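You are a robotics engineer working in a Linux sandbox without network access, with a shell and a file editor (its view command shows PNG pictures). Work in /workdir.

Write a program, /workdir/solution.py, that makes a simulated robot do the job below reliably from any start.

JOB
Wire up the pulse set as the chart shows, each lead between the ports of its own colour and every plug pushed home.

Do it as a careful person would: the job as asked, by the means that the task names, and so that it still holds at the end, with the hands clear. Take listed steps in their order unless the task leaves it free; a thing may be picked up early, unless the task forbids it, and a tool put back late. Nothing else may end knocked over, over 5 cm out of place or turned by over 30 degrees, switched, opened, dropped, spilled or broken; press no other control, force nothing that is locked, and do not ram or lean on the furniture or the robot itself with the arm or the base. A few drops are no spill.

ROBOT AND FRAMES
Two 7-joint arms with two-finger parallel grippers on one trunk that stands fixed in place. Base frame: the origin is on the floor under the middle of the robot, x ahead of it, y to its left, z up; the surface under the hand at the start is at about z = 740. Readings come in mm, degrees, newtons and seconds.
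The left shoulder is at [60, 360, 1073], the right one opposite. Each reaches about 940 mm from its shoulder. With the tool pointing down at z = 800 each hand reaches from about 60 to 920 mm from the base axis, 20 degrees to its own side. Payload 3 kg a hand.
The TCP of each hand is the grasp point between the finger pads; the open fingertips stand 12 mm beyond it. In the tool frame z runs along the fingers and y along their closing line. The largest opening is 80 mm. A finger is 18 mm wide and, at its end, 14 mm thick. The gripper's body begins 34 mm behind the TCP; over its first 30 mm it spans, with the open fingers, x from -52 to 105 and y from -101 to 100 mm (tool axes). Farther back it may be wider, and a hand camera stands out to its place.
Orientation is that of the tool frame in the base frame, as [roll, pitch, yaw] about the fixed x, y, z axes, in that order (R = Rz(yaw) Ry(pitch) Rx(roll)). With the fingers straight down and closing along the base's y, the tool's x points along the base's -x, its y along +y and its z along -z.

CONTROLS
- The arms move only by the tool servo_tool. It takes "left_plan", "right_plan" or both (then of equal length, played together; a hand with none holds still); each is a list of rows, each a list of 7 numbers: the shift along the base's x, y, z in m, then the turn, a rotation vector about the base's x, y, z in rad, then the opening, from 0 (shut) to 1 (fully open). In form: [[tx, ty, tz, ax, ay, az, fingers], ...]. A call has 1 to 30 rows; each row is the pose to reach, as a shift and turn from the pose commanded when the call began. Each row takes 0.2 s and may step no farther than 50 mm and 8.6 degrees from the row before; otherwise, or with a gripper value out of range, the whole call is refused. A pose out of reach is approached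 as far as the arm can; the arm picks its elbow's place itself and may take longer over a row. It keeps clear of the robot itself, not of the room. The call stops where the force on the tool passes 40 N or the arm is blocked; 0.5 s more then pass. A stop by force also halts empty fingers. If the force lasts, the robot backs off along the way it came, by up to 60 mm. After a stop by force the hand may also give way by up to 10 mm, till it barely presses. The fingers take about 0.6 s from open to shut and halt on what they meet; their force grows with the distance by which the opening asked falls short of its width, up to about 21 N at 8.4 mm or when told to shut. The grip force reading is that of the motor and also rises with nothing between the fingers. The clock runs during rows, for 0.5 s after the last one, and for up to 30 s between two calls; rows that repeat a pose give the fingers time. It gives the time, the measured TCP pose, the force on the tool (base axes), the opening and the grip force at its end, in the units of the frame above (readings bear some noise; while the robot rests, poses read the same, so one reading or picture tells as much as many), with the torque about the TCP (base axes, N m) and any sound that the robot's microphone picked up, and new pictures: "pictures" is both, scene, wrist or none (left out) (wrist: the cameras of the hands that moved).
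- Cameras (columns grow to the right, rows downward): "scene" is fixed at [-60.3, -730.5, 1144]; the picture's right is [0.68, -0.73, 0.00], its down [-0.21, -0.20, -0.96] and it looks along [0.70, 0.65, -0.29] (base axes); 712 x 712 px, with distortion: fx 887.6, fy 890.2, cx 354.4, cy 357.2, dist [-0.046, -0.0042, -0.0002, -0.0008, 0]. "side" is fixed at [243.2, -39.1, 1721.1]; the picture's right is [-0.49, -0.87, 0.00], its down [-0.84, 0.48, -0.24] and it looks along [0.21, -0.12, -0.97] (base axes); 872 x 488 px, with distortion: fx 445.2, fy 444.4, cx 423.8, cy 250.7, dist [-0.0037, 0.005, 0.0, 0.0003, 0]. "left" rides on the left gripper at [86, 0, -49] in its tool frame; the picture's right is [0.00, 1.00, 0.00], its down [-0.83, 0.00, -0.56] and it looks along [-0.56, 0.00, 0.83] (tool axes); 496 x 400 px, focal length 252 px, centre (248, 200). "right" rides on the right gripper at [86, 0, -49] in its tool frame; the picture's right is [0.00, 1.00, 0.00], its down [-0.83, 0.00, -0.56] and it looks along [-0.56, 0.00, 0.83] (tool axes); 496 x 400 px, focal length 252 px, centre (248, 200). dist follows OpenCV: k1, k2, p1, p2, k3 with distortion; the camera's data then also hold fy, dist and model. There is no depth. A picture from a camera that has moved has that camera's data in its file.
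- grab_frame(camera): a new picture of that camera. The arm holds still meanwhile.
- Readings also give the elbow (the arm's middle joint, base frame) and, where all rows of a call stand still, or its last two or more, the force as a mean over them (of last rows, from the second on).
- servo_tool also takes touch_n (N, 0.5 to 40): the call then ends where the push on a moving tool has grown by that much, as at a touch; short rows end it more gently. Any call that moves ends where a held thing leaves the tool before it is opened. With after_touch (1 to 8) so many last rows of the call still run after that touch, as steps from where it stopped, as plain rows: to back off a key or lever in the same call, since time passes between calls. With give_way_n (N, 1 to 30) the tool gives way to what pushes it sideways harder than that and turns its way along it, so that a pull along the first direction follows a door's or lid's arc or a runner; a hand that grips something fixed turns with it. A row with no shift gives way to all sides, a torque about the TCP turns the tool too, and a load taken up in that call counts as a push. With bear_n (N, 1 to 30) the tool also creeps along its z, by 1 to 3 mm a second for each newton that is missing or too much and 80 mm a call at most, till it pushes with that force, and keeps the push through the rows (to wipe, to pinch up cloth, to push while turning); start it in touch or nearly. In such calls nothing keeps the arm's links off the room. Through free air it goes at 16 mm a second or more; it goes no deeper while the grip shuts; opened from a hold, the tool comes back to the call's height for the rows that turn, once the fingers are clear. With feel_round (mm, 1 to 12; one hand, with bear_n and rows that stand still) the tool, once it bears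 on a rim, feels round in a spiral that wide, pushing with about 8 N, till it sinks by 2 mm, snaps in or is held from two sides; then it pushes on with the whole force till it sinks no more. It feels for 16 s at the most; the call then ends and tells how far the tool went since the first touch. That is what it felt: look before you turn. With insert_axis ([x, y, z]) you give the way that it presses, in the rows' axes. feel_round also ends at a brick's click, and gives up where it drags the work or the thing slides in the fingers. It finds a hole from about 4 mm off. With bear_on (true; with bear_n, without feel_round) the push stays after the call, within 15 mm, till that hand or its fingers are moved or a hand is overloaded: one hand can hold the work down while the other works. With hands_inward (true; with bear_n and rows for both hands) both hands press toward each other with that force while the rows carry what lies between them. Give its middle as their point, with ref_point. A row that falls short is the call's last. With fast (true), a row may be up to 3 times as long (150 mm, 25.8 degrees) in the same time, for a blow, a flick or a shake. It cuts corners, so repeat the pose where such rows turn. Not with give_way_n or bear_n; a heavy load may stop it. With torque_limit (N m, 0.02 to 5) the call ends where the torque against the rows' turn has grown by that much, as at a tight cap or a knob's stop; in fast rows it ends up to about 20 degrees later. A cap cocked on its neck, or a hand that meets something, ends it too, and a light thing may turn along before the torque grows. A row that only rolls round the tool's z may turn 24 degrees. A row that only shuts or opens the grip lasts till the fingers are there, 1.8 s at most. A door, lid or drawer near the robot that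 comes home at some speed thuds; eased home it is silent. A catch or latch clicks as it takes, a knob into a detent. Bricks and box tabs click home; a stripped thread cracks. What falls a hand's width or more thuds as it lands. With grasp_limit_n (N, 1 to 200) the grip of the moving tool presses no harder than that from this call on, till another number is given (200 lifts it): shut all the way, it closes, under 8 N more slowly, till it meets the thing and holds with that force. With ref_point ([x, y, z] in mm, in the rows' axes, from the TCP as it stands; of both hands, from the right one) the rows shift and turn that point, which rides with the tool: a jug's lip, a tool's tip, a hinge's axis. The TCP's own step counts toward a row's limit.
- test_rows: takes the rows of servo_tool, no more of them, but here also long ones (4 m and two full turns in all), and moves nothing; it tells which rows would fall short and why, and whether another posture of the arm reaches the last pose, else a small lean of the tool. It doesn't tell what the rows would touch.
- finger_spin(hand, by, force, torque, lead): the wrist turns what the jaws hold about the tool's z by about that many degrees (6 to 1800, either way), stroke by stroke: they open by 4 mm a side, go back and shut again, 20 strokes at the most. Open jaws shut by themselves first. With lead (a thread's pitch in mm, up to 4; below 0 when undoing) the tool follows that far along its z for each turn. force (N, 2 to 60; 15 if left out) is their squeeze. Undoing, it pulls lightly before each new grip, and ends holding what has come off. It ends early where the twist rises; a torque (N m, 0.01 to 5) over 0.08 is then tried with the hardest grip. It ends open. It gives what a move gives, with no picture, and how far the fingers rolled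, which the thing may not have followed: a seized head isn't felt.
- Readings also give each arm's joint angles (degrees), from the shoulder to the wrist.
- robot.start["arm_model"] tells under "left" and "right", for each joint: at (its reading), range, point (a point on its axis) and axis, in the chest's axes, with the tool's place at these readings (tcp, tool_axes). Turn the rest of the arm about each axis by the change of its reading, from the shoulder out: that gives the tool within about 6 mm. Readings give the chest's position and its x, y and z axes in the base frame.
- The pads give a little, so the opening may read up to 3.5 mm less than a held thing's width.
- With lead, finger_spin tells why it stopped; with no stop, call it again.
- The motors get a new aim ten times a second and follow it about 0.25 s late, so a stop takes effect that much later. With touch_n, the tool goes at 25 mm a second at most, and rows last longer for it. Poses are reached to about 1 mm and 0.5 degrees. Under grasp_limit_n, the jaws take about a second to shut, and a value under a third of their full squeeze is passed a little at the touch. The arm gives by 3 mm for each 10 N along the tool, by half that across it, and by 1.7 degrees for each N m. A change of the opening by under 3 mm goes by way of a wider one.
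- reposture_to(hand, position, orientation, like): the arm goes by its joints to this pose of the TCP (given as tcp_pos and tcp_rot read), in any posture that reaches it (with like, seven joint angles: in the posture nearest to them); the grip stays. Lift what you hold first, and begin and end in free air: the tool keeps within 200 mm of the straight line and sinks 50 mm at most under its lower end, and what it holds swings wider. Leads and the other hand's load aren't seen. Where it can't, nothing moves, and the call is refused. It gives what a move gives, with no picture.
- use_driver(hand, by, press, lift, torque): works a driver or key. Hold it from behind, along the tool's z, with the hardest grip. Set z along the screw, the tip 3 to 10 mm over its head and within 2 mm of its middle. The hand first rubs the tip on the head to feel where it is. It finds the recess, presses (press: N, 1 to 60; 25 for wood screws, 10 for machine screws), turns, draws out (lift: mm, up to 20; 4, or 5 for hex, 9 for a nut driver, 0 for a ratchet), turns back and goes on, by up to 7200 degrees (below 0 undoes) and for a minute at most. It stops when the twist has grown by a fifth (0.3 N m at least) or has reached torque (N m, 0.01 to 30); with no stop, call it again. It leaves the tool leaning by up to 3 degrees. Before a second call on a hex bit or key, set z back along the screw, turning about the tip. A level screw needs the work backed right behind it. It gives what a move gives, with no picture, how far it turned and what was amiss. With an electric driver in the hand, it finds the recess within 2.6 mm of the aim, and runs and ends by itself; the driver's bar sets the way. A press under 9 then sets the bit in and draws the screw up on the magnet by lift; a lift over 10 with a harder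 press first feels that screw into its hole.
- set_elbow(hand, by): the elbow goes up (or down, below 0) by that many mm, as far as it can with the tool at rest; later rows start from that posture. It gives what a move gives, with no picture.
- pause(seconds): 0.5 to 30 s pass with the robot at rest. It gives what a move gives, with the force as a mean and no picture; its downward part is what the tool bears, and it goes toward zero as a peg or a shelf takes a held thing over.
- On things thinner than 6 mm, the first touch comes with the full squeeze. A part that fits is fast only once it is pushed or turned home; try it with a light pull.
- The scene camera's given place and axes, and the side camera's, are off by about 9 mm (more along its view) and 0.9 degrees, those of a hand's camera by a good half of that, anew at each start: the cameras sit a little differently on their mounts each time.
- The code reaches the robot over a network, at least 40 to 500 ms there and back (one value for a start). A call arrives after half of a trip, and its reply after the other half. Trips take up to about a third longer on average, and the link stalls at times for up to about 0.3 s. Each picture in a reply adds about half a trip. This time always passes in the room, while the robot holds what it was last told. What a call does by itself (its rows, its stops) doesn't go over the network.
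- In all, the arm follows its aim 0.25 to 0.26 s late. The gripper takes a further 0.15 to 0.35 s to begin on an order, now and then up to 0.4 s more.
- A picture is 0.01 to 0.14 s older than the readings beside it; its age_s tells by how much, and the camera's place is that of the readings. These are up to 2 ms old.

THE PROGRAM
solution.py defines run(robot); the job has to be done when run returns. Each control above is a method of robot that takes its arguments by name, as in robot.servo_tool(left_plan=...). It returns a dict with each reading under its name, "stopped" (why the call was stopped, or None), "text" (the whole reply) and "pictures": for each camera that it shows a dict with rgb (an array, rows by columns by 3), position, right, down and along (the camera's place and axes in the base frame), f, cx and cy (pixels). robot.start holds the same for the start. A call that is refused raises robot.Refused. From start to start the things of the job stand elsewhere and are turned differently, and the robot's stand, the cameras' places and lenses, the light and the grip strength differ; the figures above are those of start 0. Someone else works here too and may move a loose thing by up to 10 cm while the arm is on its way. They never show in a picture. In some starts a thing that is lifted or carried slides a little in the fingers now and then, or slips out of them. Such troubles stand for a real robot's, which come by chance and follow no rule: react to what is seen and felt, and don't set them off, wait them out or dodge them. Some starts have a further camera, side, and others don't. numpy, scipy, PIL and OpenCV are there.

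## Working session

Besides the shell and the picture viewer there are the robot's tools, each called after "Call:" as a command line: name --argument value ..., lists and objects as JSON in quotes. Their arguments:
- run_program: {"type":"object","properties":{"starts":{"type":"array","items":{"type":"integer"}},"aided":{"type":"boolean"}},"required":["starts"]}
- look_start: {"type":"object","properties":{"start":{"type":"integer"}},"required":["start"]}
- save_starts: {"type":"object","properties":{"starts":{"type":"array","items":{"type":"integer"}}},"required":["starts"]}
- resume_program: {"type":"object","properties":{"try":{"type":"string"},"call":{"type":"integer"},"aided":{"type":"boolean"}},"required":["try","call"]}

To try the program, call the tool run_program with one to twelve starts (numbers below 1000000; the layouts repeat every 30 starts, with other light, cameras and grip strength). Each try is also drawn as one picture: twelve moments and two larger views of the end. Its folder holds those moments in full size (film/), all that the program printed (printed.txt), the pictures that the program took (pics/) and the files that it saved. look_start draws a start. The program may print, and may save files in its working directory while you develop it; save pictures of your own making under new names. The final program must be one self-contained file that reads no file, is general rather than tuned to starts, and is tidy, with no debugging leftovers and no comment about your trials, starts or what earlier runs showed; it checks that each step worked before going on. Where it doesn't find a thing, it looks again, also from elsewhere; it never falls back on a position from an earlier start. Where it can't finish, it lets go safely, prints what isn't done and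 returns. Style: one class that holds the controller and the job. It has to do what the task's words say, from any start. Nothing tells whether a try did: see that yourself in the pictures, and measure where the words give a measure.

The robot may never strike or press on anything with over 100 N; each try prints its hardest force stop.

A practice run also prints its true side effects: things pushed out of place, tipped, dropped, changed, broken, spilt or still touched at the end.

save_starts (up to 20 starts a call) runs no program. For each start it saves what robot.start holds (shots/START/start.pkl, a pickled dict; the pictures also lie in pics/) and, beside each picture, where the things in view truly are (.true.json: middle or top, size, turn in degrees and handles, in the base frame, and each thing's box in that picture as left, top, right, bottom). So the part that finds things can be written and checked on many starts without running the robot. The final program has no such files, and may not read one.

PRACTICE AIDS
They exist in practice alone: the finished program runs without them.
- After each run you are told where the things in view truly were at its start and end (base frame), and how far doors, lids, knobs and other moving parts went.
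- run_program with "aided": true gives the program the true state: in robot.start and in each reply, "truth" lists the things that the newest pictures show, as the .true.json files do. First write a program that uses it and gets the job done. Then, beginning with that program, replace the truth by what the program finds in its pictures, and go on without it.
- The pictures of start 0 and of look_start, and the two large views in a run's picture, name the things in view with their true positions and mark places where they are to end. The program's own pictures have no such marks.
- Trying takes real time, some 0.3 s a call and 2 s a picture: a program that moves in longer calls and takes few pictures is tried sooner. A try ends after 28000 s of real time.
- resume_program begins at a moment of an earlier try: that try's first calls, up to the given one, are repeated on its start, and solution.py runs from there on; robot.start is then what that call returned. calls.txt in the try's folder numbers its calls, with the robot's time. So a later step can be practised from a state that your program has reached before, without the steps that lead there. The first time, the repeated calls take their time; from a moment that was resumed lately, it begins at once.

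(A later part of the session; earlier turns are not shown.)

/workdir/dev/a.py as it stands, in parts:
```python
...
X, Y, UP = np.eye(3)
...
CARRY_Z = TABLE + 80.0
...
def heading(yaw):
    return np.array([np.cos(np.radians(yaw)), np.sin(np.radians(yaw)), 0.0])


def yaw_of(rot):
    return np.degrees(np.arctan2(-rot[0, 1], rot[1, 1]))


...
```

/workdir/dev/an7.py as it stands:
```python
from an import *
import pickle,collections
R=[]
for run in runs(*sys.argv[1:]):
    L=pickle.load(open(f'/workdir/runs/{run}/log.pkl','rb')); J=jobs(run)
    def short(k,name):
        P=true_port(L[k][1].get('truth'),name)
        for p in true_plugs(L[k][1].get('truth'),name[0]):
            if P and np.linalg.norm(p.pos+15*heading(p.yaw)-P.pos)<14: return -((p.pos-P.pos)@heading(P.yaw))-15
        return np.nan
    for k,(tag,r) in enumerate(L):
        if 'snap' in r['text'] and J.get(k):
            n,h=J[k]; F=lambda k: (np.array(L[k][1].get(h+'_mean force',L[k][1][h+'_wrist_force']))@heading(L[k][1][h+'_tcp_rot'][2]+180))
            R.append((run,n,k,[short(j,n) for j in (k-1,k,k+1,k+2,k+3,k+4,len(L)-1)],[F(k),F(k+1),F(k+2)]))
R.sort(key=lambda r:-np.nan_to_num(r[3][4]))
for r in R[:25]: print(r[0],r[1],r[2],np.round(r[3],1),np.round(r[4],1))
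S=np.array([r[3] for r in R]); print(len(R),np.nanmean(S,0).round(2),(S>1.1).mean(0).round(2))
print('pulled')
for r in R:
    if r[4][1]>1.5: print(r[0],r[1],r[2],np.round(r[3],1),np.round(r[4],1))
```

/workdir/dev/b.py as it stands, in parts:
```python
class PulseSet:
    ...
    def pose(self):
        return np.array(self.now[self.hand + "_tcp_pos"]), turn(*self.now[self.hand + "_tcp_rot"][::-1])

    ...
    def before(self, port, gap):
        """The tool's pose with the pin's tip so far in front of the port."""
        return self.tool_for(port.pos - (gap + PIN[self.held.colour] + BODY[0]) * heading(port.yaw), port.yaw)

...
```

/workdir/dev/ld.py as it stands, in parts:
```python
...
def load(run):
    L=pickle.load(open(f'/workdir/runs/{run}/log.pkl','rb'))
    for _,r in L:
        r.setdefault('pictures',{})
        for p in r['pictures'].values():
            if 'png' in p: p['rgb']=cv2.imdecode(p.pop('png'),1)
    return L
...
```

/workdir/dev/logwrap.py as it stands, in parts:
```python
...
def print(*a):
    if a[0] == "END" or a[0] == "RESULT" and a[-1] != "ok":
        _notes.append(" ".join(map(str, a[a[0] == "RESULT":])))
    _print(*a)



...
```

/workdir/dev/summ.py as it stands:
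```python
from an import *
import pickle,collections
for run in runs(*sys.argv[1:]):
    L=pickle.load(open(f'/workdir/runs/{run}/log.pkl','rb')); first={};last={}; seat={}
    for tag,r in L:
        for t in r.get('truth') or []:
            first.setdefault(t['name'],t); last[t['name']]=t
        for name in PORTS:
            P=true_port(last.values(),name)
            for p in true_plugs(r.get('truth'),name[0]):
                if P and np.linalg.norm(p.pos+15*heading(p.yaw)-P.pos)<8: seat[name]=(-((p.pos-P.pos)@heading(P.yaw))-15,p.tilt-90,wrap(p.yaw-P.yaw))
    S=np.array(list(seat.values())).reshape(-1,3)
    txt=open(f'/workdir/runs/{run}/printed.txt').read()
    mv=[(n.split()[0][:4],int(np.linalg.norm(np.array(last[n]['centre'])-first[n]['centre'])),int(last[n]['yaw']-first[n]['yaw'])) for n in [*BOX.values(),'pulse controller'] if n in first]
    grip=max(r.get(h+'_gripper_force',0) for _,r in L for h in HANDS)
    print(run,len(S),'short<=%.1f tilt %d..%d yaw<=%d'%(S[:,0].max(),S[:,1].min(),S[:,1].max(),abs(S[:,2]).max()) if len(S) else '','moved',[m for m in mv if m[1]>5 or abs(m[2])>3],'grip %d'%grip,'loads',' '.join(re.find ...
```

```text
                                                                                                                                                                                                                                                                                                                                                                                                                                                                                                                                                                                                                                                                                                                                                                                                                                                                                                                                                                                                                                                                                                                                                                                                                                                                         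                                                                                                                                                                                                                                                                                                                                                                                                                                                                                                                                                                                                                                                                                                                                                                                                                                                                                                                                                                                                                                                                                                                                                                                                                                                                                                                  
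END 8 0

start 27: the program ran to its end; ended at 548 s after 234 calls; force stops 0; side effects: none; picture: runs/029_start27/film.png
truly, at the start (base frame, mm): black lead middle [442.0, 200.0, 743.0]; black plug middle [524.0, 138.0, 746.0], turned -101.0 degrees; black plug middle [541.0, 229.0, 746.0], turned -101.0 degrees; blue lead middle [383.0, 245.0, 742.0]; blue plug middle [495.0, 88.0, 746.0], turned -105.0 degrees; blue plug middle [557.0, 329.0, 746.0], turned -105.0 degrees; orange lead middle [433.0, -67.0, 742.0]; orange plug middle [581.0, 57.0, 746.0], turned -90.0 degrees; orange plug middle [581.0, -192.0, 746.0], turned -90.0 degrees; green lead middle [463.0, -68.0, 743.0]; green plug middle [536.0, 9.0, 746.0], turned -70.0 degrees; green plug middle [568.0, -78.0, 746.0], turned -70.0 degrees; blue palm pad middle [703.0, 379.0, 770.0], turned -75.0 degrees; battery pack middle [696.0, 242.0, 763.0], turned -86.0 degrees; tone speaker middle [722.0, -69.0, 765.0], turned -94.0 degrees; orange palm pad middle [752.0, -198.0, 770.0], turned -98.0 degrees
truly, at the end (base frame, mm): black lead middle [530.0, 186.0, 754.0]; black plug middle [620.0, 142.0, 766.0], turned -86.0 degrees; black plug middle [622.0, 237.0, 767.0], turned -87.0 degrees; blue lead middle [480.0, 220.0, 749.0]; blue plug middle [626.0, 97.0, 766.0], turned -86.0 degrees; blue plug middle [628.0, 358.0, 766.0], turned -75.0 degrees; orange lead middle [503.0, -73.0, 749.0]; orange plug middle [629.0, 51.0, 766.0], turned -86.0 degrees; orange plug middle [676.0, -187.0, 766.0], turned -98.0 degrees; green lead middle [556.0, -41.0, 754.0]; green plug middle [632.0, 5.0, 766.0], turned -86.0 degrees; green plug middle [665.0, -66.0, 766.0], turned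 -93.0 degrees; yellow peg middle [420.0, 491.0, 761.0], turned 90.0 degrees; blue peg middle [380.0, 491.0, 761.0], turned 90.0 degrees; white peg middle [420.0, 527.0, 761.0], turned 90.0 degrees; orange peg middle [380.0, 527.0, 761.0], turned 90.0 degrees
                                                                                                                                                                                                                                                                                                                                                                                                                                                                                                                                                                                                                                                                                                                                                                                                                                                                                                                                                                                                                                                                                                                                                                                                                                                                                                                                                                                                                                                                                                                                                                                                                                                                                                                                                                                                                                                                                                                                                                                                                                                                                                                                                                                                                            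                                                                                                                                                                                                                                                                                                                                                               
END 8 0

start 28: the program ran to its end; ended at 556 s after 229 calls; force stops 0; side effects: none; picture: runs/029_start28/film.png
truly, at the start (base frame, mm): black lead middle [402.0, -73.0, 745.0]; black plug middle [490.0, -121.0, 746.0], turned -89.0 degrees; black plug middle [499.0, -28.0, 746.0], turned -89.0 degrees; blue lead middle [388.0, 16.0, 743.0]; blue plug middle [554.0, -82.0, 747.0], turned -80.0 degrees; blue plug middle [515.0, 165.0, 746.0], turned -81.0 degrees; orange lead middle [413.0, -192.0, 743.0]; orange plug middle [595.0, -127.0, 746.0], turned -110.0 degrees; orange plug middle [509.0, -361.0, 746.0], turned -110.0 degrees; green lead middle [495.0, -238.0, 743.0]; green plug middle [597.0, -208.0, 746.0], turned -100.0 degrees; green plug middle [581.0, -300.0, 746.0], turned -100.0 degrees; blue palm pad middle [731.0, 173.0, 770.0], turned -70.0 degrees; battery pack middle [716.0, 49.0, 763.0], turned -83.0 degrees; tone speaker middle [730.0, -260.0, 765.0], turned -94.0 degrees; orange palm pad middle [729.0, -391.0, 770.0], turned -93.0 degrees
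truly, at the end (base frame, mm): black lead middle [547.0, -3.0, 754.0]; black plug middle [635.0, -41.0, 766.0], turned -89.0 degrees; black plug middle [641.0, 40.0, 766.0], turned -83.0 degrees; blue lead middle [502.0, 4.0, 749.0]; blue plug middle [638.0, -87.0, 766.0], turned -89.0 degrees; blue plug middle [659.0, 145.0, 766.0], turned -69.0 degrees; orange lead middle [503.0, -241.0, 749.0]; orange plug middle [638.0, -133.0, 766.0], turned -90.0 degrees; orange plug middle [654.0, -386.0, 766.0], turned -94.0 degrees; green lead middle [564.0, -228.0, 753.0]; green plug middle [639.0, -179.0, 766.0], turned -90.0 degrees; green plug middle [675.0, -257.0, 766.0], turned -93.0 degrees; purple peg middle [420.0, 399.0, 761.0], turned 90.0 degrees; green peg middle [380.0, 399.0, 761.0], turned 90.0 degrees; red peg middle [420.0, 363.0, 761.0], turned 90.0 degrees; pink peg middle [380.0, 363.0, 761.0], turned 90.0 degrees
                                                                                                                                                                                                                                                                                                                                                                                                                                                                                                                                                                                                                                                                                                                                                                                                                                                                                                                                                                                                                                                                                                                                                                                                                                                                                                                                                                                                                                                                                                             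                                                                                                                                                                                                                                                                                                                                                                                                                                                                                                                                                                                                                                                                                                                                                                                                                                                                                                                                                                                                                                                                              
END 8 0

start 29: the program ran to its end; ended at 516 s after 229 calls; force stops 0; side effects: none; picture: runs/029_start29/film.png
truly, at the start (base frame, mm): black lead middle [361.0, 102.0, 743.0]; black plug middle [458.0, 65.0, 746.0], turned -84.0 degrees; black plug middle [449.0, 158.0, 746.0], turned -84.0 degrees; blue lead middle [282.0, 185.0, 742.0]; blue plug middle [385.0, 21.0, 746.0], turned -108.0 degrees; blue plug middle [461.0, 258.0, 746.0], turned -108.0 degrees; orange lead middle [335.0, -190.0, 742.0]; orange plug middle [461.0, -43.0, 746.0], turned -81.0 degrees; orange plug middle [500.0, -289.0, 746.0], turned -81.0 degrees; green lead middle [332.0, -129.0, 743.0]; green plug middle [430.0, -90.0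, 746.0], turned -95.0 degrees; green plug middle [423.0, -183.0, 746.0], turned -95.0 degrees; battery pack middle [588.0, 148.0, 763.0], turned -90.0 degrees; blue palm pad middle [636.0, 267.0, 770.0], turned -81.0 degrees; orange palm pad middle [638.0, -309.0, 770.0], turned -103.0 degrees; tone speaker middle [578.0, -181.0, 765.0], turned -86.0 degrees
truly, at the end (base frame, mm): black lead middle [427.0, 99.0, 754.0]; black plug middle [522.0, 51.0, 766.0], turned -93.0 degrees; black plug middle [513.0, 148.0, 766.0], turned -90.0 degrees; blue lead middle [394.0, 146.0, 749.0]; blue plug middle [522.0, 5.0, 766.0], turned -93.0 degrees; blue plug middle [559.0, 255.0, 766.0], turned -81.0 degrees; orange lead middle [396.0, -172.0, 749.0]; orange plug middle [519.0, -41.0, 766.0], turned -93.0 degrees; orange plug middle [566.0, -291.0, 766.0], turned -103.0 degrees; green lead middle [427.0, -137.0, 753.0]; green plug middle [517.0, -87.0, 766.0], turned -93.0 degrees; green plug middle [524.0, -184.0, 766.0], turned -86.0 degrees; bear arm middle [393.0, 450.0, 748.0], turned -86.0 degrees; purple peg middle [320.0, 499.0, 761.0], turned 90.0 degrees; red peg middle [320.0, 463.0, 761.0], turned 90.0 degrees; white peg middle [320.0, 427.0, 761.0], turned 90.0 degrees
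                                                                                                                                                                                                                                                                                                                                                                                                                                                                                                                                                                                                                                                                                                                                                                                                                                                                                                                                                                                                                                                                                                                                                                                                                                                                                                                                                                                                                                                                                                                                                                                                                                                                                                                                                                                                                                                                                                                                                                                                                                                                                                                                                                                                                                                                                                                                                                                                                                                                                                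                                                                                           
END 8 0
```

```bash
cd /workdir/dev; python3 summ.py '029*'; python3 an7.py '029*' 2>/dev/null | (head -8; tail -4)
```

```text
029_start18 8 short<=1.4 tilt -1..0 yaw<=1 moved [('puls', 9, 1)] grip 38 loads 6.0 6.0 8.5 8.5 7.5 8.5 9.5 8.5
029_start19 8 short<=1.0 tilt -1..0 yaw<=1 moved [] grip 29 loads 6.0 7.5 7.5 8.5 7.5 6.0 7.5 8.5
029_start21 8 short<=1.2 tilt -1..0 yaw<=1 moved [('batt', 6, 0), ('tone', 7, 1)] grip 33 loads 6.0 7.5 9.5 8.5 6.0 7.5 7.5 7.5
029_start22 8 short<=0.7 tilt -1..0 yaw<=1 moved [] grip 23 loads 6.0 7.5 7.5 7.5 7.5 6.0 7.5 7.5
029_start23 8 short<=1.2 tilt -2..0 yaw<=1 moved [] grip 42 loads 8.5 7.5 7.5 6.0 6.0 9.5 7.5 7.5
029_start24 8 short<=0.8 tilt -2..0 yaw<=1 moved [] grip 44 loads 6.0 7.5 6.0 8.5 7.5 7.5 7.5 7.5
029_start25 8 short<=0.6 tilt -1..0 yaw<=1 moved [('oran', 7, 0)] grip 43 loads 6.0 6.0 7.5 7.5 8.5 7.5 7.5 7.5
029_start26 8 short<=0.8 tilt -1..0 yaw<=0 moved [('puls', 8, 2)] grip 33 loads 6.0 6.0 8.5 7.5 7.5 7.5 8.5 7.5
029_start27 8 short<=1.4 tilt -1..0 yaw<=1 moved [('puls', 15, 5)] grip 45 loads 6.0 6.0 7.5 7.5 9.5 9.5 7.5 7.5
029_start28 8 short<=1.0 tilt -1..0 yaw<=1 moved [] grip 24 loads 6.0 7.5 8.5 8.5 8.5 6.0 7.5 8.5
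029_start29 8 short<=1.0 tilt -1..0 yaw<=0 moved [] grip 34 loads 6.0 6.0 7.5 8.5 8.5 7.5 7.5 7.5
029_start29 ('green', 'controller') 169 [ 4.3  0.4 -0.6  0.5  1.5  1.5  nan] [ -6.7 -12.5  -2.8]
029_start18 ('black', 'box') 37 [4.4 0.4 1.4 1.4 1.4 1.4 nan] [ -6.5 -10.   -3.3]
029_start21 ('black', 'controller') 148 [5.3 1.2 1.2 1.2 1.2 1.2 nan] [ -6.5 -10.1  -0.1]
029_start19 ('green', 'controller') 75 [4.  2.2 1.2 1.2 1.2 1.2 nan] [ -7.4 -10.3  -3.2]
029_start23 ('orange', 'box') 220 [4.1 1.2 0.2 1.2 1.2 1.2 nan] [ -8.5 -11.4   2.1]
029_start27 ('green', 'controller') 171 [ 2.7  0.9 -0.1  0.9  1.   1.   nan] [ -8.  -11.1   1.3]
029_start19 ('black', 'controller') 197 [4.8 0.8 1.  1.  1.  1.  nan] [-6.4 -9.6 -2.8]
029_start23 ('green', 'box') 196 [ 4.  1.  0.  0.  1.  1. nan] [ -7.1 -10.4   0.6]
```

```bash
cd /workdir/dev; cat > faults.py <<'E'


_Plain = PulseSet
_PLANS = [
    ["drop_lift", None, ("slide", 0, 3.5, 0), None, "drop_port", None, ("slide", 0, 0, 10), None, "drop_line", None, ("plug", 70, -70), None, "deaf", None],
    [("slide", -4, 0, 0), None, ("slide", 0, 0, -10), None, ("port", -60, 80), None, "drop_line", None, ("side", 4), None, "drop_port", None, "drop_enter", None],
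]


class PulseSet(_Plain):
    def __init__(self, robot):
        super().__init__(robot)
        self.plan = list(_PLANS[int(abs(robot.start["left_tcp_pos"][0]) * 10) % len(_PLANS) if _WHICH is None else _WHICH])
        self.fault = None

    def connect(self, plug, name):
        self.fault = self.plan.pop(0) if self.plan else None
        if self.fault:
            print("RESULT", "INJECT", self.fault)
        kind = self.fault[0] if isinstance(self.fault, tuple) else self.fault
        if kind == "plug":
            plug.pos = plug.pos + [*self.fault[1:], 0]
        if kind == "port":
            self.ports[name].pos = self.ports[name].pos + [*self.fault[1:], 0]
        super().connect(plug, name)

    def drop(self):
        self.fault = None
        self.move(opening=22, rest=3)
        self.move(opening=0)

    def move(self, *a, **k):
        r = super().move(*a, **k)
        if self.fault == "deaf":
            self.now["text"] = self.now["text"].replace("snap", "xxxx")
        return r

    def rise(self, z=CARRY_Z):
        if self.held and isinstance(self.fault, tuple) and self.fault[0] == "slide":
            _, dx, dz, pitch = self.fault
            self.fault = None
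            pos, rot = self.pose()
            yaw = yaw_of(rot)
            self.move(opening=20)
            self.move(pos + dx * heading(yaw) + dz * UP, Rotation.from_rotvec(pitch * heading(yaw + 90), degrees=True).as_matrix() @ rot, step=1)
            self.move(opening=0)
            self.move(pos + 15 * UP, step=3)
            self.move(rot=rot)
        super().rise(z)
        if self.held and self.fault == "drop_lift":
            self.drop()

    def sight_port(self, name):
        r = super().sight_port(name)
        if self.fault == "drop_port":
            self.drop()
        return r

    def line_up(self, name):
        r = super().line_up(name)
        if self.fault == "drop_line":
            self.drop()
        if self.fault == "drop_enter":
            self.move(*self.before(r, -5), step=1)
            self.drop()
        if isinstance(self.fault, tuple) and self.fault[0] == "side":
            self.held.pos = self.held.pos + [0, self.fault[1], 0]
            self.move(*self.before(r, 2.5), step=2)
        return r


for _k, _v in vars(_Plain).items():
    if callable(_v) and _k not in vars(PulseSet):
        setattr(PulseSet, _k, _v)
E
cat > mkf.sh <<'E'
cd /workdir; (cat dev/a.py dev/b.py; echo "_WHICH = $1"; cat dev/faults.py dev/logwrap.py) | sed 's/\[-600:\]/[-1500:]/' > solution.py; python3 -m py_compile solution.py
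E
sh mkf.sh None; python3 - <<'E'
import pickle,glob
for s in range(30):
    try: d=pickle.load(open(f'/workdir/shots/{s}/start.pkl','rb')); print(s,int(abs(d["left_tcp_pos"][0])*10)%2,end='; ')
    except Exception as e: pass
E
```

```text
0 0; 1 0; 2 1; 3 1; 4 0; 5 0; 6 0; 7 0; 8 1; 9 0; 10 0; 11 0; 12 0; 13 0; 14 1; 15 1; 16 1; 17 1; 18 1; 19 0; 20 1; 21 1; 22 1; 23 0; 24 1; 25 0; 26 1; 27 0; 28 0; 29 1; 
```

Call:
run_program --starts '[0,1,7,2,3,8]' --aided true

```text
start 0: the program ran to its end; ended at 1002 s after 416 calls; force stops 2, the hardest at 40 N; side effects: none; picture: runs/030_start0/film.png
truly, at the start (base frame, mm): black lead middle [455.0, 14.0, 743.0]; black plug middle [534.0, -53.0, 746.0], turned -103.0 degrees; black plug middle [556.0, 38.0, 746.0], turned -103.0 degrees; blue lead middle [342.0, 54.0, 742.0]; blue plug middle [465.0, -95.0, 746.0], turned -101.0 degrees; blue plug middle [511.0, 149.0, 746.0], turned -101.0 degrees; orange lead middle [399.0, -288.0, 742.0]; orange plug middle [531.0, -146.0, 746.0], turned -83.0 degrees; orange plug middle [561.0, -394.0, 746.0], turned -83.0 degrees; green lead middle [392.0, -270.0, 743.0]; green plug middle [472.0, -200.0, 746.0], turned -75.0 degrees; green plug middle [495.0, -290.0, 746.0], turned -75.0 degrees; tone speaker middle [625.0, -274.0, 765.0], turned -100.0 degrees; orange palm pad middle [700.0, -404.0, 770.0], turned -94.0 degrees; battery pack middle [678.0, 46.0, 763.0], turned -92.0 degrees; blue palm pad middle [717.0, 164.0, 770.0], turned -80.0 degrees
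truly, at the end (base frame, mm): black lead middle [530.0, -9.0, 754.0]; black plug middle [635.0, -48.0, 766.0], turned -84.0 degrees; black plug middle [603.0, 49.0, 767.0], turned -92.0 degrees; blue lead middle [493.0, 26.0, 749.0]; blue plug middle [641.0, -94.0, 766.0], turned -85.0 degrees; blue plug middle [640.0, 150.0, 766.0], turned -80.0 degrees; orange lead middle [489.0, -267.0, 750.0]; orange plug middle [646.0, -139.0, 766.0], turned -85.0 degrees; orange plug middle [630.0, -397.0, 766.0], turned -94.0 degrees; green lead middle [527.0, -202.0, 753.0]; green plug middle [650.0, -185.0, 766.0], turned -85.0 degrees; green plug middle [579.0, -264.0, 766.0], turned -99.0 degrees; pink peg middle [330.0, 363.0, 761.0], turned 90.0 degrees; bear board middle [470.0, 590.0, 754.0], turned -90.0 degrees; white peg middle [370.0, 327.0, 761.0], turned 90.0 degrees; peg block middle [350.0, 345.0, 748.0], turned -90.0 degrees
                                                                                                                                                                                                                                                                                                                                                                                                                                                                                                                                                                                                                                                                                                                                                                                                                                                                                                                                                                                                                                                                                                                                                                                                                                                                                                                                                                                                                                                                                                        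                                                                                                                                                                                                                                                                                                                                                                                                                                                                                                                                                                                                                          
INJECT drop_lift; ('black', 'box') the plug is not in the fingers; INJECT ('slide', 0, 3.5, 0); INJECT drop_port; ('orange', 'box') the plug is not in the fingers; INJECT ('slide', 0, 0, 10); ('orange', 'controller') the plug did not click; INJECT drop_line; ('orange', 'box') the plug is not in the fingers; INJECT ('plug', 70, -70); ('orange', 'box') the plug has to be gripped anew; INJECT deaf; ('orange', 'box') the plug did not click; END 8 6

start 1: the program ran to its end; ended at 2118 s after 558 calls; force stops 0; side effects: none; picture: runs/030_start1/film.png
truly, at the start (base frame, mm): black lead middle [404.0, -25.0, 743.0]; black plug middle [499.0, -66.0, 746.0], turned -87.0 degrees; black plug middle [494.0, 27.0, 746.0], turned -87.0 degrees; blue lead middle [455.0, 106.0, 743.0]; blue plug middle [581.0, -41.0, 746.0], turned -99.0 degrees; blue plug middle [621.0, 205.0, 746.0], turned -99.0 degrees; orange lead middle [385.0, -258.0, 742.0]; orange plug middle [506.0, -108.0, 746.0], turned -79.0 degrees; orange plug middle [555.0, -352.0, 746.0], turned -79.0 degrees; green lead middle [496.0, -92.0, 743.0]; green plug middle [601.0, -83.0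, 746.0], turned -112.0 degrees; green plug middle [567.0, -170.0, 746.0], turned -112.0 degrees; orange palm pad middle [711.0, -348.0, 770.0], turned -100.0 degrees; battery pack middle [712.0, 104.0, 763.0], turned -87.0 degrees; tone speaker middle [737.0, -238.0, 765.0], turned -92.0 degrees; yellow peg middle [420.0, 341.0, 761.0], turned 90.0 degrees
truly, at the end (base frame, mm): black lead middle [582.0, -9.0, 753.0]; black plug middle [650.0, -22.0, 752.0], turned -44.0 degrees; black plug middle [637.0, 98.0, 766.0], turned -85.0 degrees; blue lead middle [549.0, 69.0, 748.0]; blue plug middle [663.0, -104.0, 766.0], turned -67.0 degrees; blue plug middle [704.0, 201.0, 766.0], turned -82.0 degrees; orange lead middle [568.0, -187.0, 759.0]; orange plug middle [681.0, -147.0, 766.0], turned -66.0 degrees; orange plug middle [646.0, -335.0, 766.0], turned -101.0 degrees; green lead middle [578.0, -206.0, 752.0]; green plug middle [655.0, -154.0, 787.0], turned -81.0 degrees; green plug middle [681.0, -243.0, 766.0], turned -89.0 degrees; purple peg middle [420.0, 449.0, 761.0], turned 90.0 degrees; green peg middle [380.0, 449.0, 761.0], turned 90.0 degrees; red peg middle [420.0, 413.0, 761.0], turned 90.0 degrees; pink peg middle [380.0, 413.0, 761.0], turned 90.0 degrees
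                                                                                                                                                                                                                                                                                                                                                                                                                                                                                                                                                                                                                                                                                                                                                                                                                                                                                                                                                                                                                                                                                                                                                                                                                                                                                                                                                                                                                                                                                                                                
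INJECT drop_lift; ('black', 'box') the plug is not in the fingers; INJECT ('slide', 0, 3.5, 0); ('orange', 'box') the pin missed the hole; INJECT drop_port; ('green', 'controller') the plug is not in the fingers; INJECT ('slide', 0, 0, 10); ('black', 'controller') something lay on the plug or beside it; ('green', 'controller') no loose plug lies where one was seen; INJECT drop_line; ('orange', 'box') the plug is not in the fingers; INJECT ('plug', 70, -70); INJECT deaf; ('black', 'controller') the plug did not click; ('black', 'controller') the pin missed the hole; ('green', 'controller') the port is not clear in front of the plug; ('green', 'controller') no loose plug lies where one was seen; ('green', 'controller') no loose plug lies where one was seen; ('black', 'controller') no loose plug lies where one was seen; ('black', 'controller') no loose plug lies where one was seen; ('black', 'controller') no loose plug lies where one was seen; ('green', 'controller') no loose plug lies where one was seen; END 6 15

start 7: the program ran to its end; ended at 1210 s after 485 calls; force stops 1, the hardest at 40 N; side effects: none; picture: runs/030_start7/film.png
truly, at the start (base frame, mm): black lead middle [482.0, 103.0, 743.0]; black plug middle [563.0, 40.0, 746.0], turned -101.0 degrees; black plug middle [581.0, 131.0, 746.0], turned -101.0 degrees; blue lead middle [372.0, 47.0, 742.0]; blue plug middle [540.0, -49.0, 746.0], turned -80.0 degrees; blue plug middle [495.0, 196.0, 746.0], turned -80.0 degrees; orange lead middle [458.0, -207.0, 742.0]; orange plug middle [612.0, -90.0, 746.0], turned -93.0 degrees; orange plug middle [601.0, -339.0, 746.0], turned -93.0 degrees; green lead middle [516.0, -220.0, 743.0]; green plug middle [603.0, -161.0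, 746.0], turned -82.0 degrees; green plug middle [616.0, -253.0, 746.0], turned -82.0 degrees; orange palm pad middle [717.0, -341.0, 770.0], turned -95.0 degrees; tone speaker middle [731.0, -224.0, 765.0], turned -84.0 degrees; blue palm pad middle [727.0, 206.0, 770.0], turned -84.0 degrees; battery pack middle [725.0, 86.0, 763.0], turned -92.0 degrees
truly, at the end (base frame, mm): black lead middle [569.0, 43.0, 754.0]; black plug middle [669.0, 7.0, 766.0], turned -89.0 degrees; black plug middle [650.0, 89.0, 766.0], turned -92.0 degrees; blue lead middle [511.0, 67.0, 750.0]; blue plug middle [672.0, -39.0, 766.0], turned -89.0 degrees; blue plug middle [648.0, 198.0, 766.0], turned -84.0 degrees; orange lead middle [509.0, -210.0, 749.0]; orange plug middle [673.0, -85.0, 766.0], turned -89.0 degrees; orange plug middle [641.0, -337.0, 766.0], turned -94.0 degrees; green lead middle [607.0, -193.0, 754.0]; green plug middle [674.0, -131.0, 766.0], turned -89.0 degrees; green plug middle [722.0, -224.0, 766.0], turned -84.0 degrees; purple peg middle [420.0, 449.0, 761.0], turned 90.0 degrees; green peg middle [380.0, 449.0, 761.0], turned 90.0 degrees; red peg middle [420.0, 413.0, 761.0], turned 90.0 degrees; pink peg middle [380.0, 413.0, 761.0], turned 90.0 degrees
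                                                                                                                                                                                                                                                                                                                                                                                                                                                                                                                                                                                                                                                                                                                                                                                                                                                                                                                                                                                                                                                                                                                                                                                                                                                                                                                                                                                                                                                                                                                                                                                                                                                                                                                                                                                                                                                                                                                                                                                                                                        
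INJECT drop_lift; ('black', 'box') the plug is not in the fingers; INJECT ('slide', 0, 3.5, 0); ('green', 'box') the pin missed the hole; INJECT drop_port; ('green', 'controller') the plug is not in the fingers; INJECT ('slide', 0, 0, 10); ('blue', 'controller') the plug did not click; INJECT drop_line; ('black', 'box') the plug is not in the fingers; INJECT ('plug', 70, -70); ('green', 'box') no loose plug lies where one was seen; INJECT deaf; ('green', 'box') the plug did not click; ('green', 'box') the plug did not click; END 8 8

start 2: the program ran to its end; ended at 1233 s after 456 calls; force stops 0; side effects: none; picture: runs/030_start2/film.png
truly, at the start (base frame, mm): black lead middle [489.0, 41.0, 743.0]; black plug middle [586.0, 6.0, 746.0], turned -83.0 degrees; black plug middle [575.0, 98.0, 746.0], turned -83.0 degrees; blue lead middle [412.0, 74.0, 741.0]; blue plug middle [541.0, -69.0, 746.0], turned -98.0 degrees; blue plug middle [575.0, 177.0, 746.0], turned -98.0 degrees; orange lead middle [466.0, -211.0, 742.0]; orange plug middle [631.0, -89.0, 746.0], turned -99.0 degrees; orange plug middle [593.0, -335.0, 746.0], turned -99.0 degrees; green lead middle [518.0, -235.0, 743.0]; green plug middle [577.0, -146.0, 746.0], turned -60.0 degrees; green plug middle [624.0, -227.0, 746.0], turned -60.0 degrees; blue palm pad middle [752.0, 210.0, 770.0], turned -69.0 degrees; battery pack middle [750.0, 84.0, 763.0], turned -91.0 degrees; orange palm pad middle [760.0, -343.0, 770.0], turned -88.0 degrees; tone speaker middle [756.0, -234.0, 765.0], turned -96.0 degrees
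truly, at the end (base frame, mm): black lead middle [593.0, 37.0, 753.0]; black plug middle [687.0, -6.0, 765.0], turned -87.0 degrees; black plug middle [682.0, 84.0, 766.0], turned -91.0 degrees; blue lead middle [528.0, 52.0, 747.0]; blue plug middle [661.0, -14.0, 774.0], turned -66.0 degrees; blue plug middle [679.0, 183.0, 766.0], turned -69.0 degrees; orange lead middle [544.0, -240.0, 749.0]; orange plug middle [694.0, -98.0, 766.0], turned -87.0 degrees; orange plug middle [685.0, -346.0, 766.0], turned -88.0 degrees; green lead middle [615.0, -193.0, 754.0]; green plug middle [696.0, -143.0, 766.0], turned -87.0 degrees; green plug middle [721.0, -232.0, 766.0], turned -94.0 degrees; green peg middle [430.0, 449.0, 761.0], turned 90.0 degrees; purple peg middle [470.0, 449.0, 761.0], turned 90.0 degrees; pink peg middle [430.0, 413.0, 761.0], turned 90.0 degrees; red peg middle [470.0, 413.0, 761.0], turned 90.0 degrees
                                                                                                                                                                                                                                                                                                                                                                                                                                                                                                                                                                                                                                                                                                                                                                                                                                                                                                                                                                                                                                                                                                                                                                                                                                                                                                                                                                                                                                                                                                              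                                                                                                                                                                                                                                                                                                                                                                                                     
INJECT ('slide', -4, 0, 0); INJECT ('slide', 0, 0, -10); ('green', 'box') the pin missed the hole; INJECT ('port', -60, 80); ('green', 'controller') the plug did not click; INJECT drop_line; ('blue', 'controller') the plug is not in the fingers; INJECT ('side', 4); ('green', 'box') the pin missed the hole; INJECT drop_port; ('blue', 'controller') the plug is not in the fingers; INJECT drop_enter; ('blue', 'controller') no loose plug lies where one was seen; ('blue', 'controller') no loose plug lies where one was seen; ('blue', 'controller') no loose plug lies where one was seen; ('blue', 'controller') no loose plug lies where one was seen; END 7 9

start 3: the program ran to its end; ended at 862 s after 322 calls; force stops 0; side effects: none; picture: runs/030_start3/film.png
truly, at the start (base frame, mm): black lead middle [504.0, 4.0, 744.0]; black plug middle [604.0, -23.0, 746.0], turned -79.0 degrees; black plug middle [585.0, 68.0, 746.0], turned -78.0 degrees; blue lead middle [528.0, 109.0, 742.0]; blue plug middle [683.0, -8.0, 746.0], turned -87.0 degrees; blue plug middle [670.0, 241.0, 746.0], turned -87.0 degrees; orange lead middle [533.0, -167.0, 742.0]; orange plug middle [681.0, -43.0, 746.0], turned -90.0 degrees; orange plug middle [681.0, -292.0, 746.0], turned -90.0 degrees; green lead middle [598.0, -186.0, 743.0]; green plug middle [700.0, -159.0, 746.0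], turned -101.0 degrees; green plug middle [682.0, -250.0, 746.0], turned -101.0 degrees; blue palm pad middle [806.0, 263.0, 770.0], turned -67.0 degrees; yellow peg middle [520.0, 391.0, 761.0], turned 90.0 degrees; orange palm pad middle [803.0, -294.0, 770.0], turned -81.0 degrees; blue peg middle [480.0, 391.0, 761.0], turned 90.0 degrees
truly, at the end (base frame, mm): black lead middle [658.0, 87.0, 754.0]; black plug middle [747.0, 47.0, 766.0], turned -95.0 degrees; black plug middle [751.0, 124.0, 767.0], turned -86.0 degrees; blue lead middle [590.0, 107.0, 749.0]; blue plug middle [744.0, 1.0, 766.0], turned -96.0 degrees; blue plug middle [735.0, 232.0, 766.0], turned -67.0 degrees; orange lead middle [591.0, -177.0, 749.0]; orange plug middle [740.0, -45.0, 766.0], turned -95.0 degrees; orange plug middle [728.0, -306.0, 766.0], turned -81.0 degrees; green lead middle [651.0, -145.0, 753.0]; green plug middle [735.0, -90.0, 766.0], turned -96.0 degrees; green plug middle [750.0, -193.0, 766.0], turned -82.0 degrees; green peg middle [480.0, 499.0, 761.0], turned 90.0 degrees; pink peg middle [480.0, 463.0, 761.0], turned 90.0 degrees; orange peg middle [480.0, 427.0, 761.0], turned 90.0 degrees; purple peg middle [520.0, 499.0, 761.0], turned 90.0 degrees
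                                                                                                                                                                                                                                                                                                                                                                                                                                                                                                                                                                                                                                                                                                                                                                                                                                                                                                                                                                                                                                                                                                                                                                                                                                                                                                                                                                                                                                                                                                                                                                                                                                                                                                                                                                                                                                                                                                                                                                                                                                                                                                                                                                                                                                                                                                                                                               
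INJECT ('slide', -4, 0, 0); INJECT ('slide', 0, 0, -10); ('green', 'box') the pin missed the hole; INJECT ('port', -60, 80); INJECT drop_line; ('orange', 'controller') the plug is not in the fingers; INJECT ('side', 4); END 8 2

start 8: the program ran to its end; ended at 1442 s after 458 calls; force stops 0; side effects: none; picture: runs/030_start8/film.png
truly, at the start (base frame, mm): black lead middle [434.0, 152.0, 743.0]; black plug middle [520.0, 95.0, 746.0], turned -97.0 degrees; black plug middle [531.0, 188.0, 746.0], turned -97.0 degrees; blue lead middle [324.0, 130.0, 743.0]; blue plug middle [464.0, -4.0, 746.0], turned -92.0 degrees; blue plug middle [480.0, 244.0, 746.0], turned -94.0 degrees; orange lead middle [371.0, -76.0, 742.0]; orange plug middle [560.0, -34.0, 746.0], turned -118.0 degrees; orange plug middle [444.0, -254.0, 746.0], turned -118.0 degrees; green lead middle [440.0, -162.0, 743.0]; green plug middle [520.0, -93.0, 746.0], turned -76.0 degrees; green plug middle [543.0, -183.0, 746.0], turned -76.0 degrees; orange palm pad middle [660.0, -289.0, 770.0], turned -96.0 degrees; tone speaker middle [659.0, -179.0, 765.0], turned -98.0 degrees; blue palm pad middle [667.0, 266.0, 770.0], turned -85.0 degrees; battery pack middle [675.0, 144.0, 763.0], turned -87.0 degrees
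truly, at the end (base frame, mm): black lead middle [544.0, 303.0, 755.0]; black plug middle [576.0, 345.0, 779.0], turned 154.0 degrees; black plug middle [601.0, 191.0, 765.0], turned -103.0 degrees; blue lead middle [330.0, 277.0, 739.0]; blue plug middle [305.0, 258.0, 746.0], turned -47.0 degrees; blue plug middle [594.0, 265.0, 763.0], turned -89.0 degrees; orange lead middle [422.0, -51.0, 747.0]; orange plug middle [319.0, 229.0, 746.0], turned 13.0 degrees; orange plug middle [583.0, -281.0, 766.0], turned -97.0 degrees; green lead middle [444.0, 470.0, 812.0]; green plug middle [454.0, 407.0, 766.0], turned 153.0 degrees; green plug middle [362.0, 387.0, 782.0], turned 160.0 degrees; red peg middle [369.0, 467.0, 761.0], turned 87.0 degrees; purple peg middle [370.0, 502.0, 761.0], turned 88.0 degrees; white peg middle [368.0, 430.0, 761.0], turned 88.0 degrees; bear arm middle [443.0, 450.0, 748.0], turned -86.0 degrees
                                                                                                                                                                                                                                                                                                                                                                                                                                                                                                                                                                                                                                                                                                                                                                                                                                                                                                                                                                                                                                                                                                                                                                                                                                                                                                                                                                                                                                                                                                             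                                                                                                          
INJECT ('slide', -4, 0, 0); INJECT ('slide', 0, 0, -10); ('blue', 'box') the pin missed the hole; INJECT ('port', -60, 80); INJECT drop_line; ('orange', 'controller') the plug is not in the fingers; ('blue', 'controller') no loose plug lies where one was seen; INJECT ('side', 4); ('orange', 'controller') the plug was hemmed in; INJECT drop_port; ('blue', 'controller') the plug is not in the fingers; ('blue', 'controller') the port is not clear in front of the plug; INJECT drop_enter; ('orange', 'controller') no loose plug lies where one was seen; ('orange', 'controller') no loose plug lies where one was seen; ('orange', 'controller') no loose plug lies where one was seen; ('orange', 'controller') no loose plug lies where one was seen; ('blue', 'controller') no loose plug lies where one was seen; ('blue', 'controller') no loose plug lies where one was seen; ('blue', 'controller') no loose plug lies where one was seen; END 6 13
```

```bash
cd /workdir/dev; python3 summ.py '030*'
```

```text
030_start0 8 short<=0.8 tilt -2..1 yaw<=1 moved [('oran', 9, 0), ('tone', 13, 1), ('puls', 32, -1)] grip 21 loads 7.5 10.5 6.0 7.5 7.5 6.0 6.0 8.5
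030_start1 7 short<=2.3 tilt -3..1 yaw<=2 moved [('oran', 13, -1), ('puls', 36, 16)] grip 28 loads 7.5 8.5 7.5 7.5 8.5 6.0
030_start2 7 short<=0.7 tilt -1..2 yaw<=0 moved [('batt', 8, 0), ('tone', 23, 2), ('puls', 21, 7)] grip 21 loads 6.0 7.5 6.0 7.5 7.5 7.5 8.5
030_start3 8 short<=1.2 tilt -1..0 yaw<=1 moved [('tone', 8, 0), ('puls', 7, -1)] grip 44 loads 6.0 7.5 7.5 6.0 7.5 7.5 7.5 6.0
030_start7 8 short<=0.4 tilt -1..1 yaw<=0 moved [('tone', 50, 0), ('puls', 26, -2)] grip 23 loads 6.0 7.5 7.5 7.5 8.5 8.5 9.5 6.0
030_start8 6 short<=2.5 tilt 0..7 yaw<=3 moved [('batt', 32, -13), ('blue', 6, -4), ('tone', 601, 259), ('puls', 376, 241)] grip 22 loads 6.0 6.0 8.5 7.5 7.5 8.5
```

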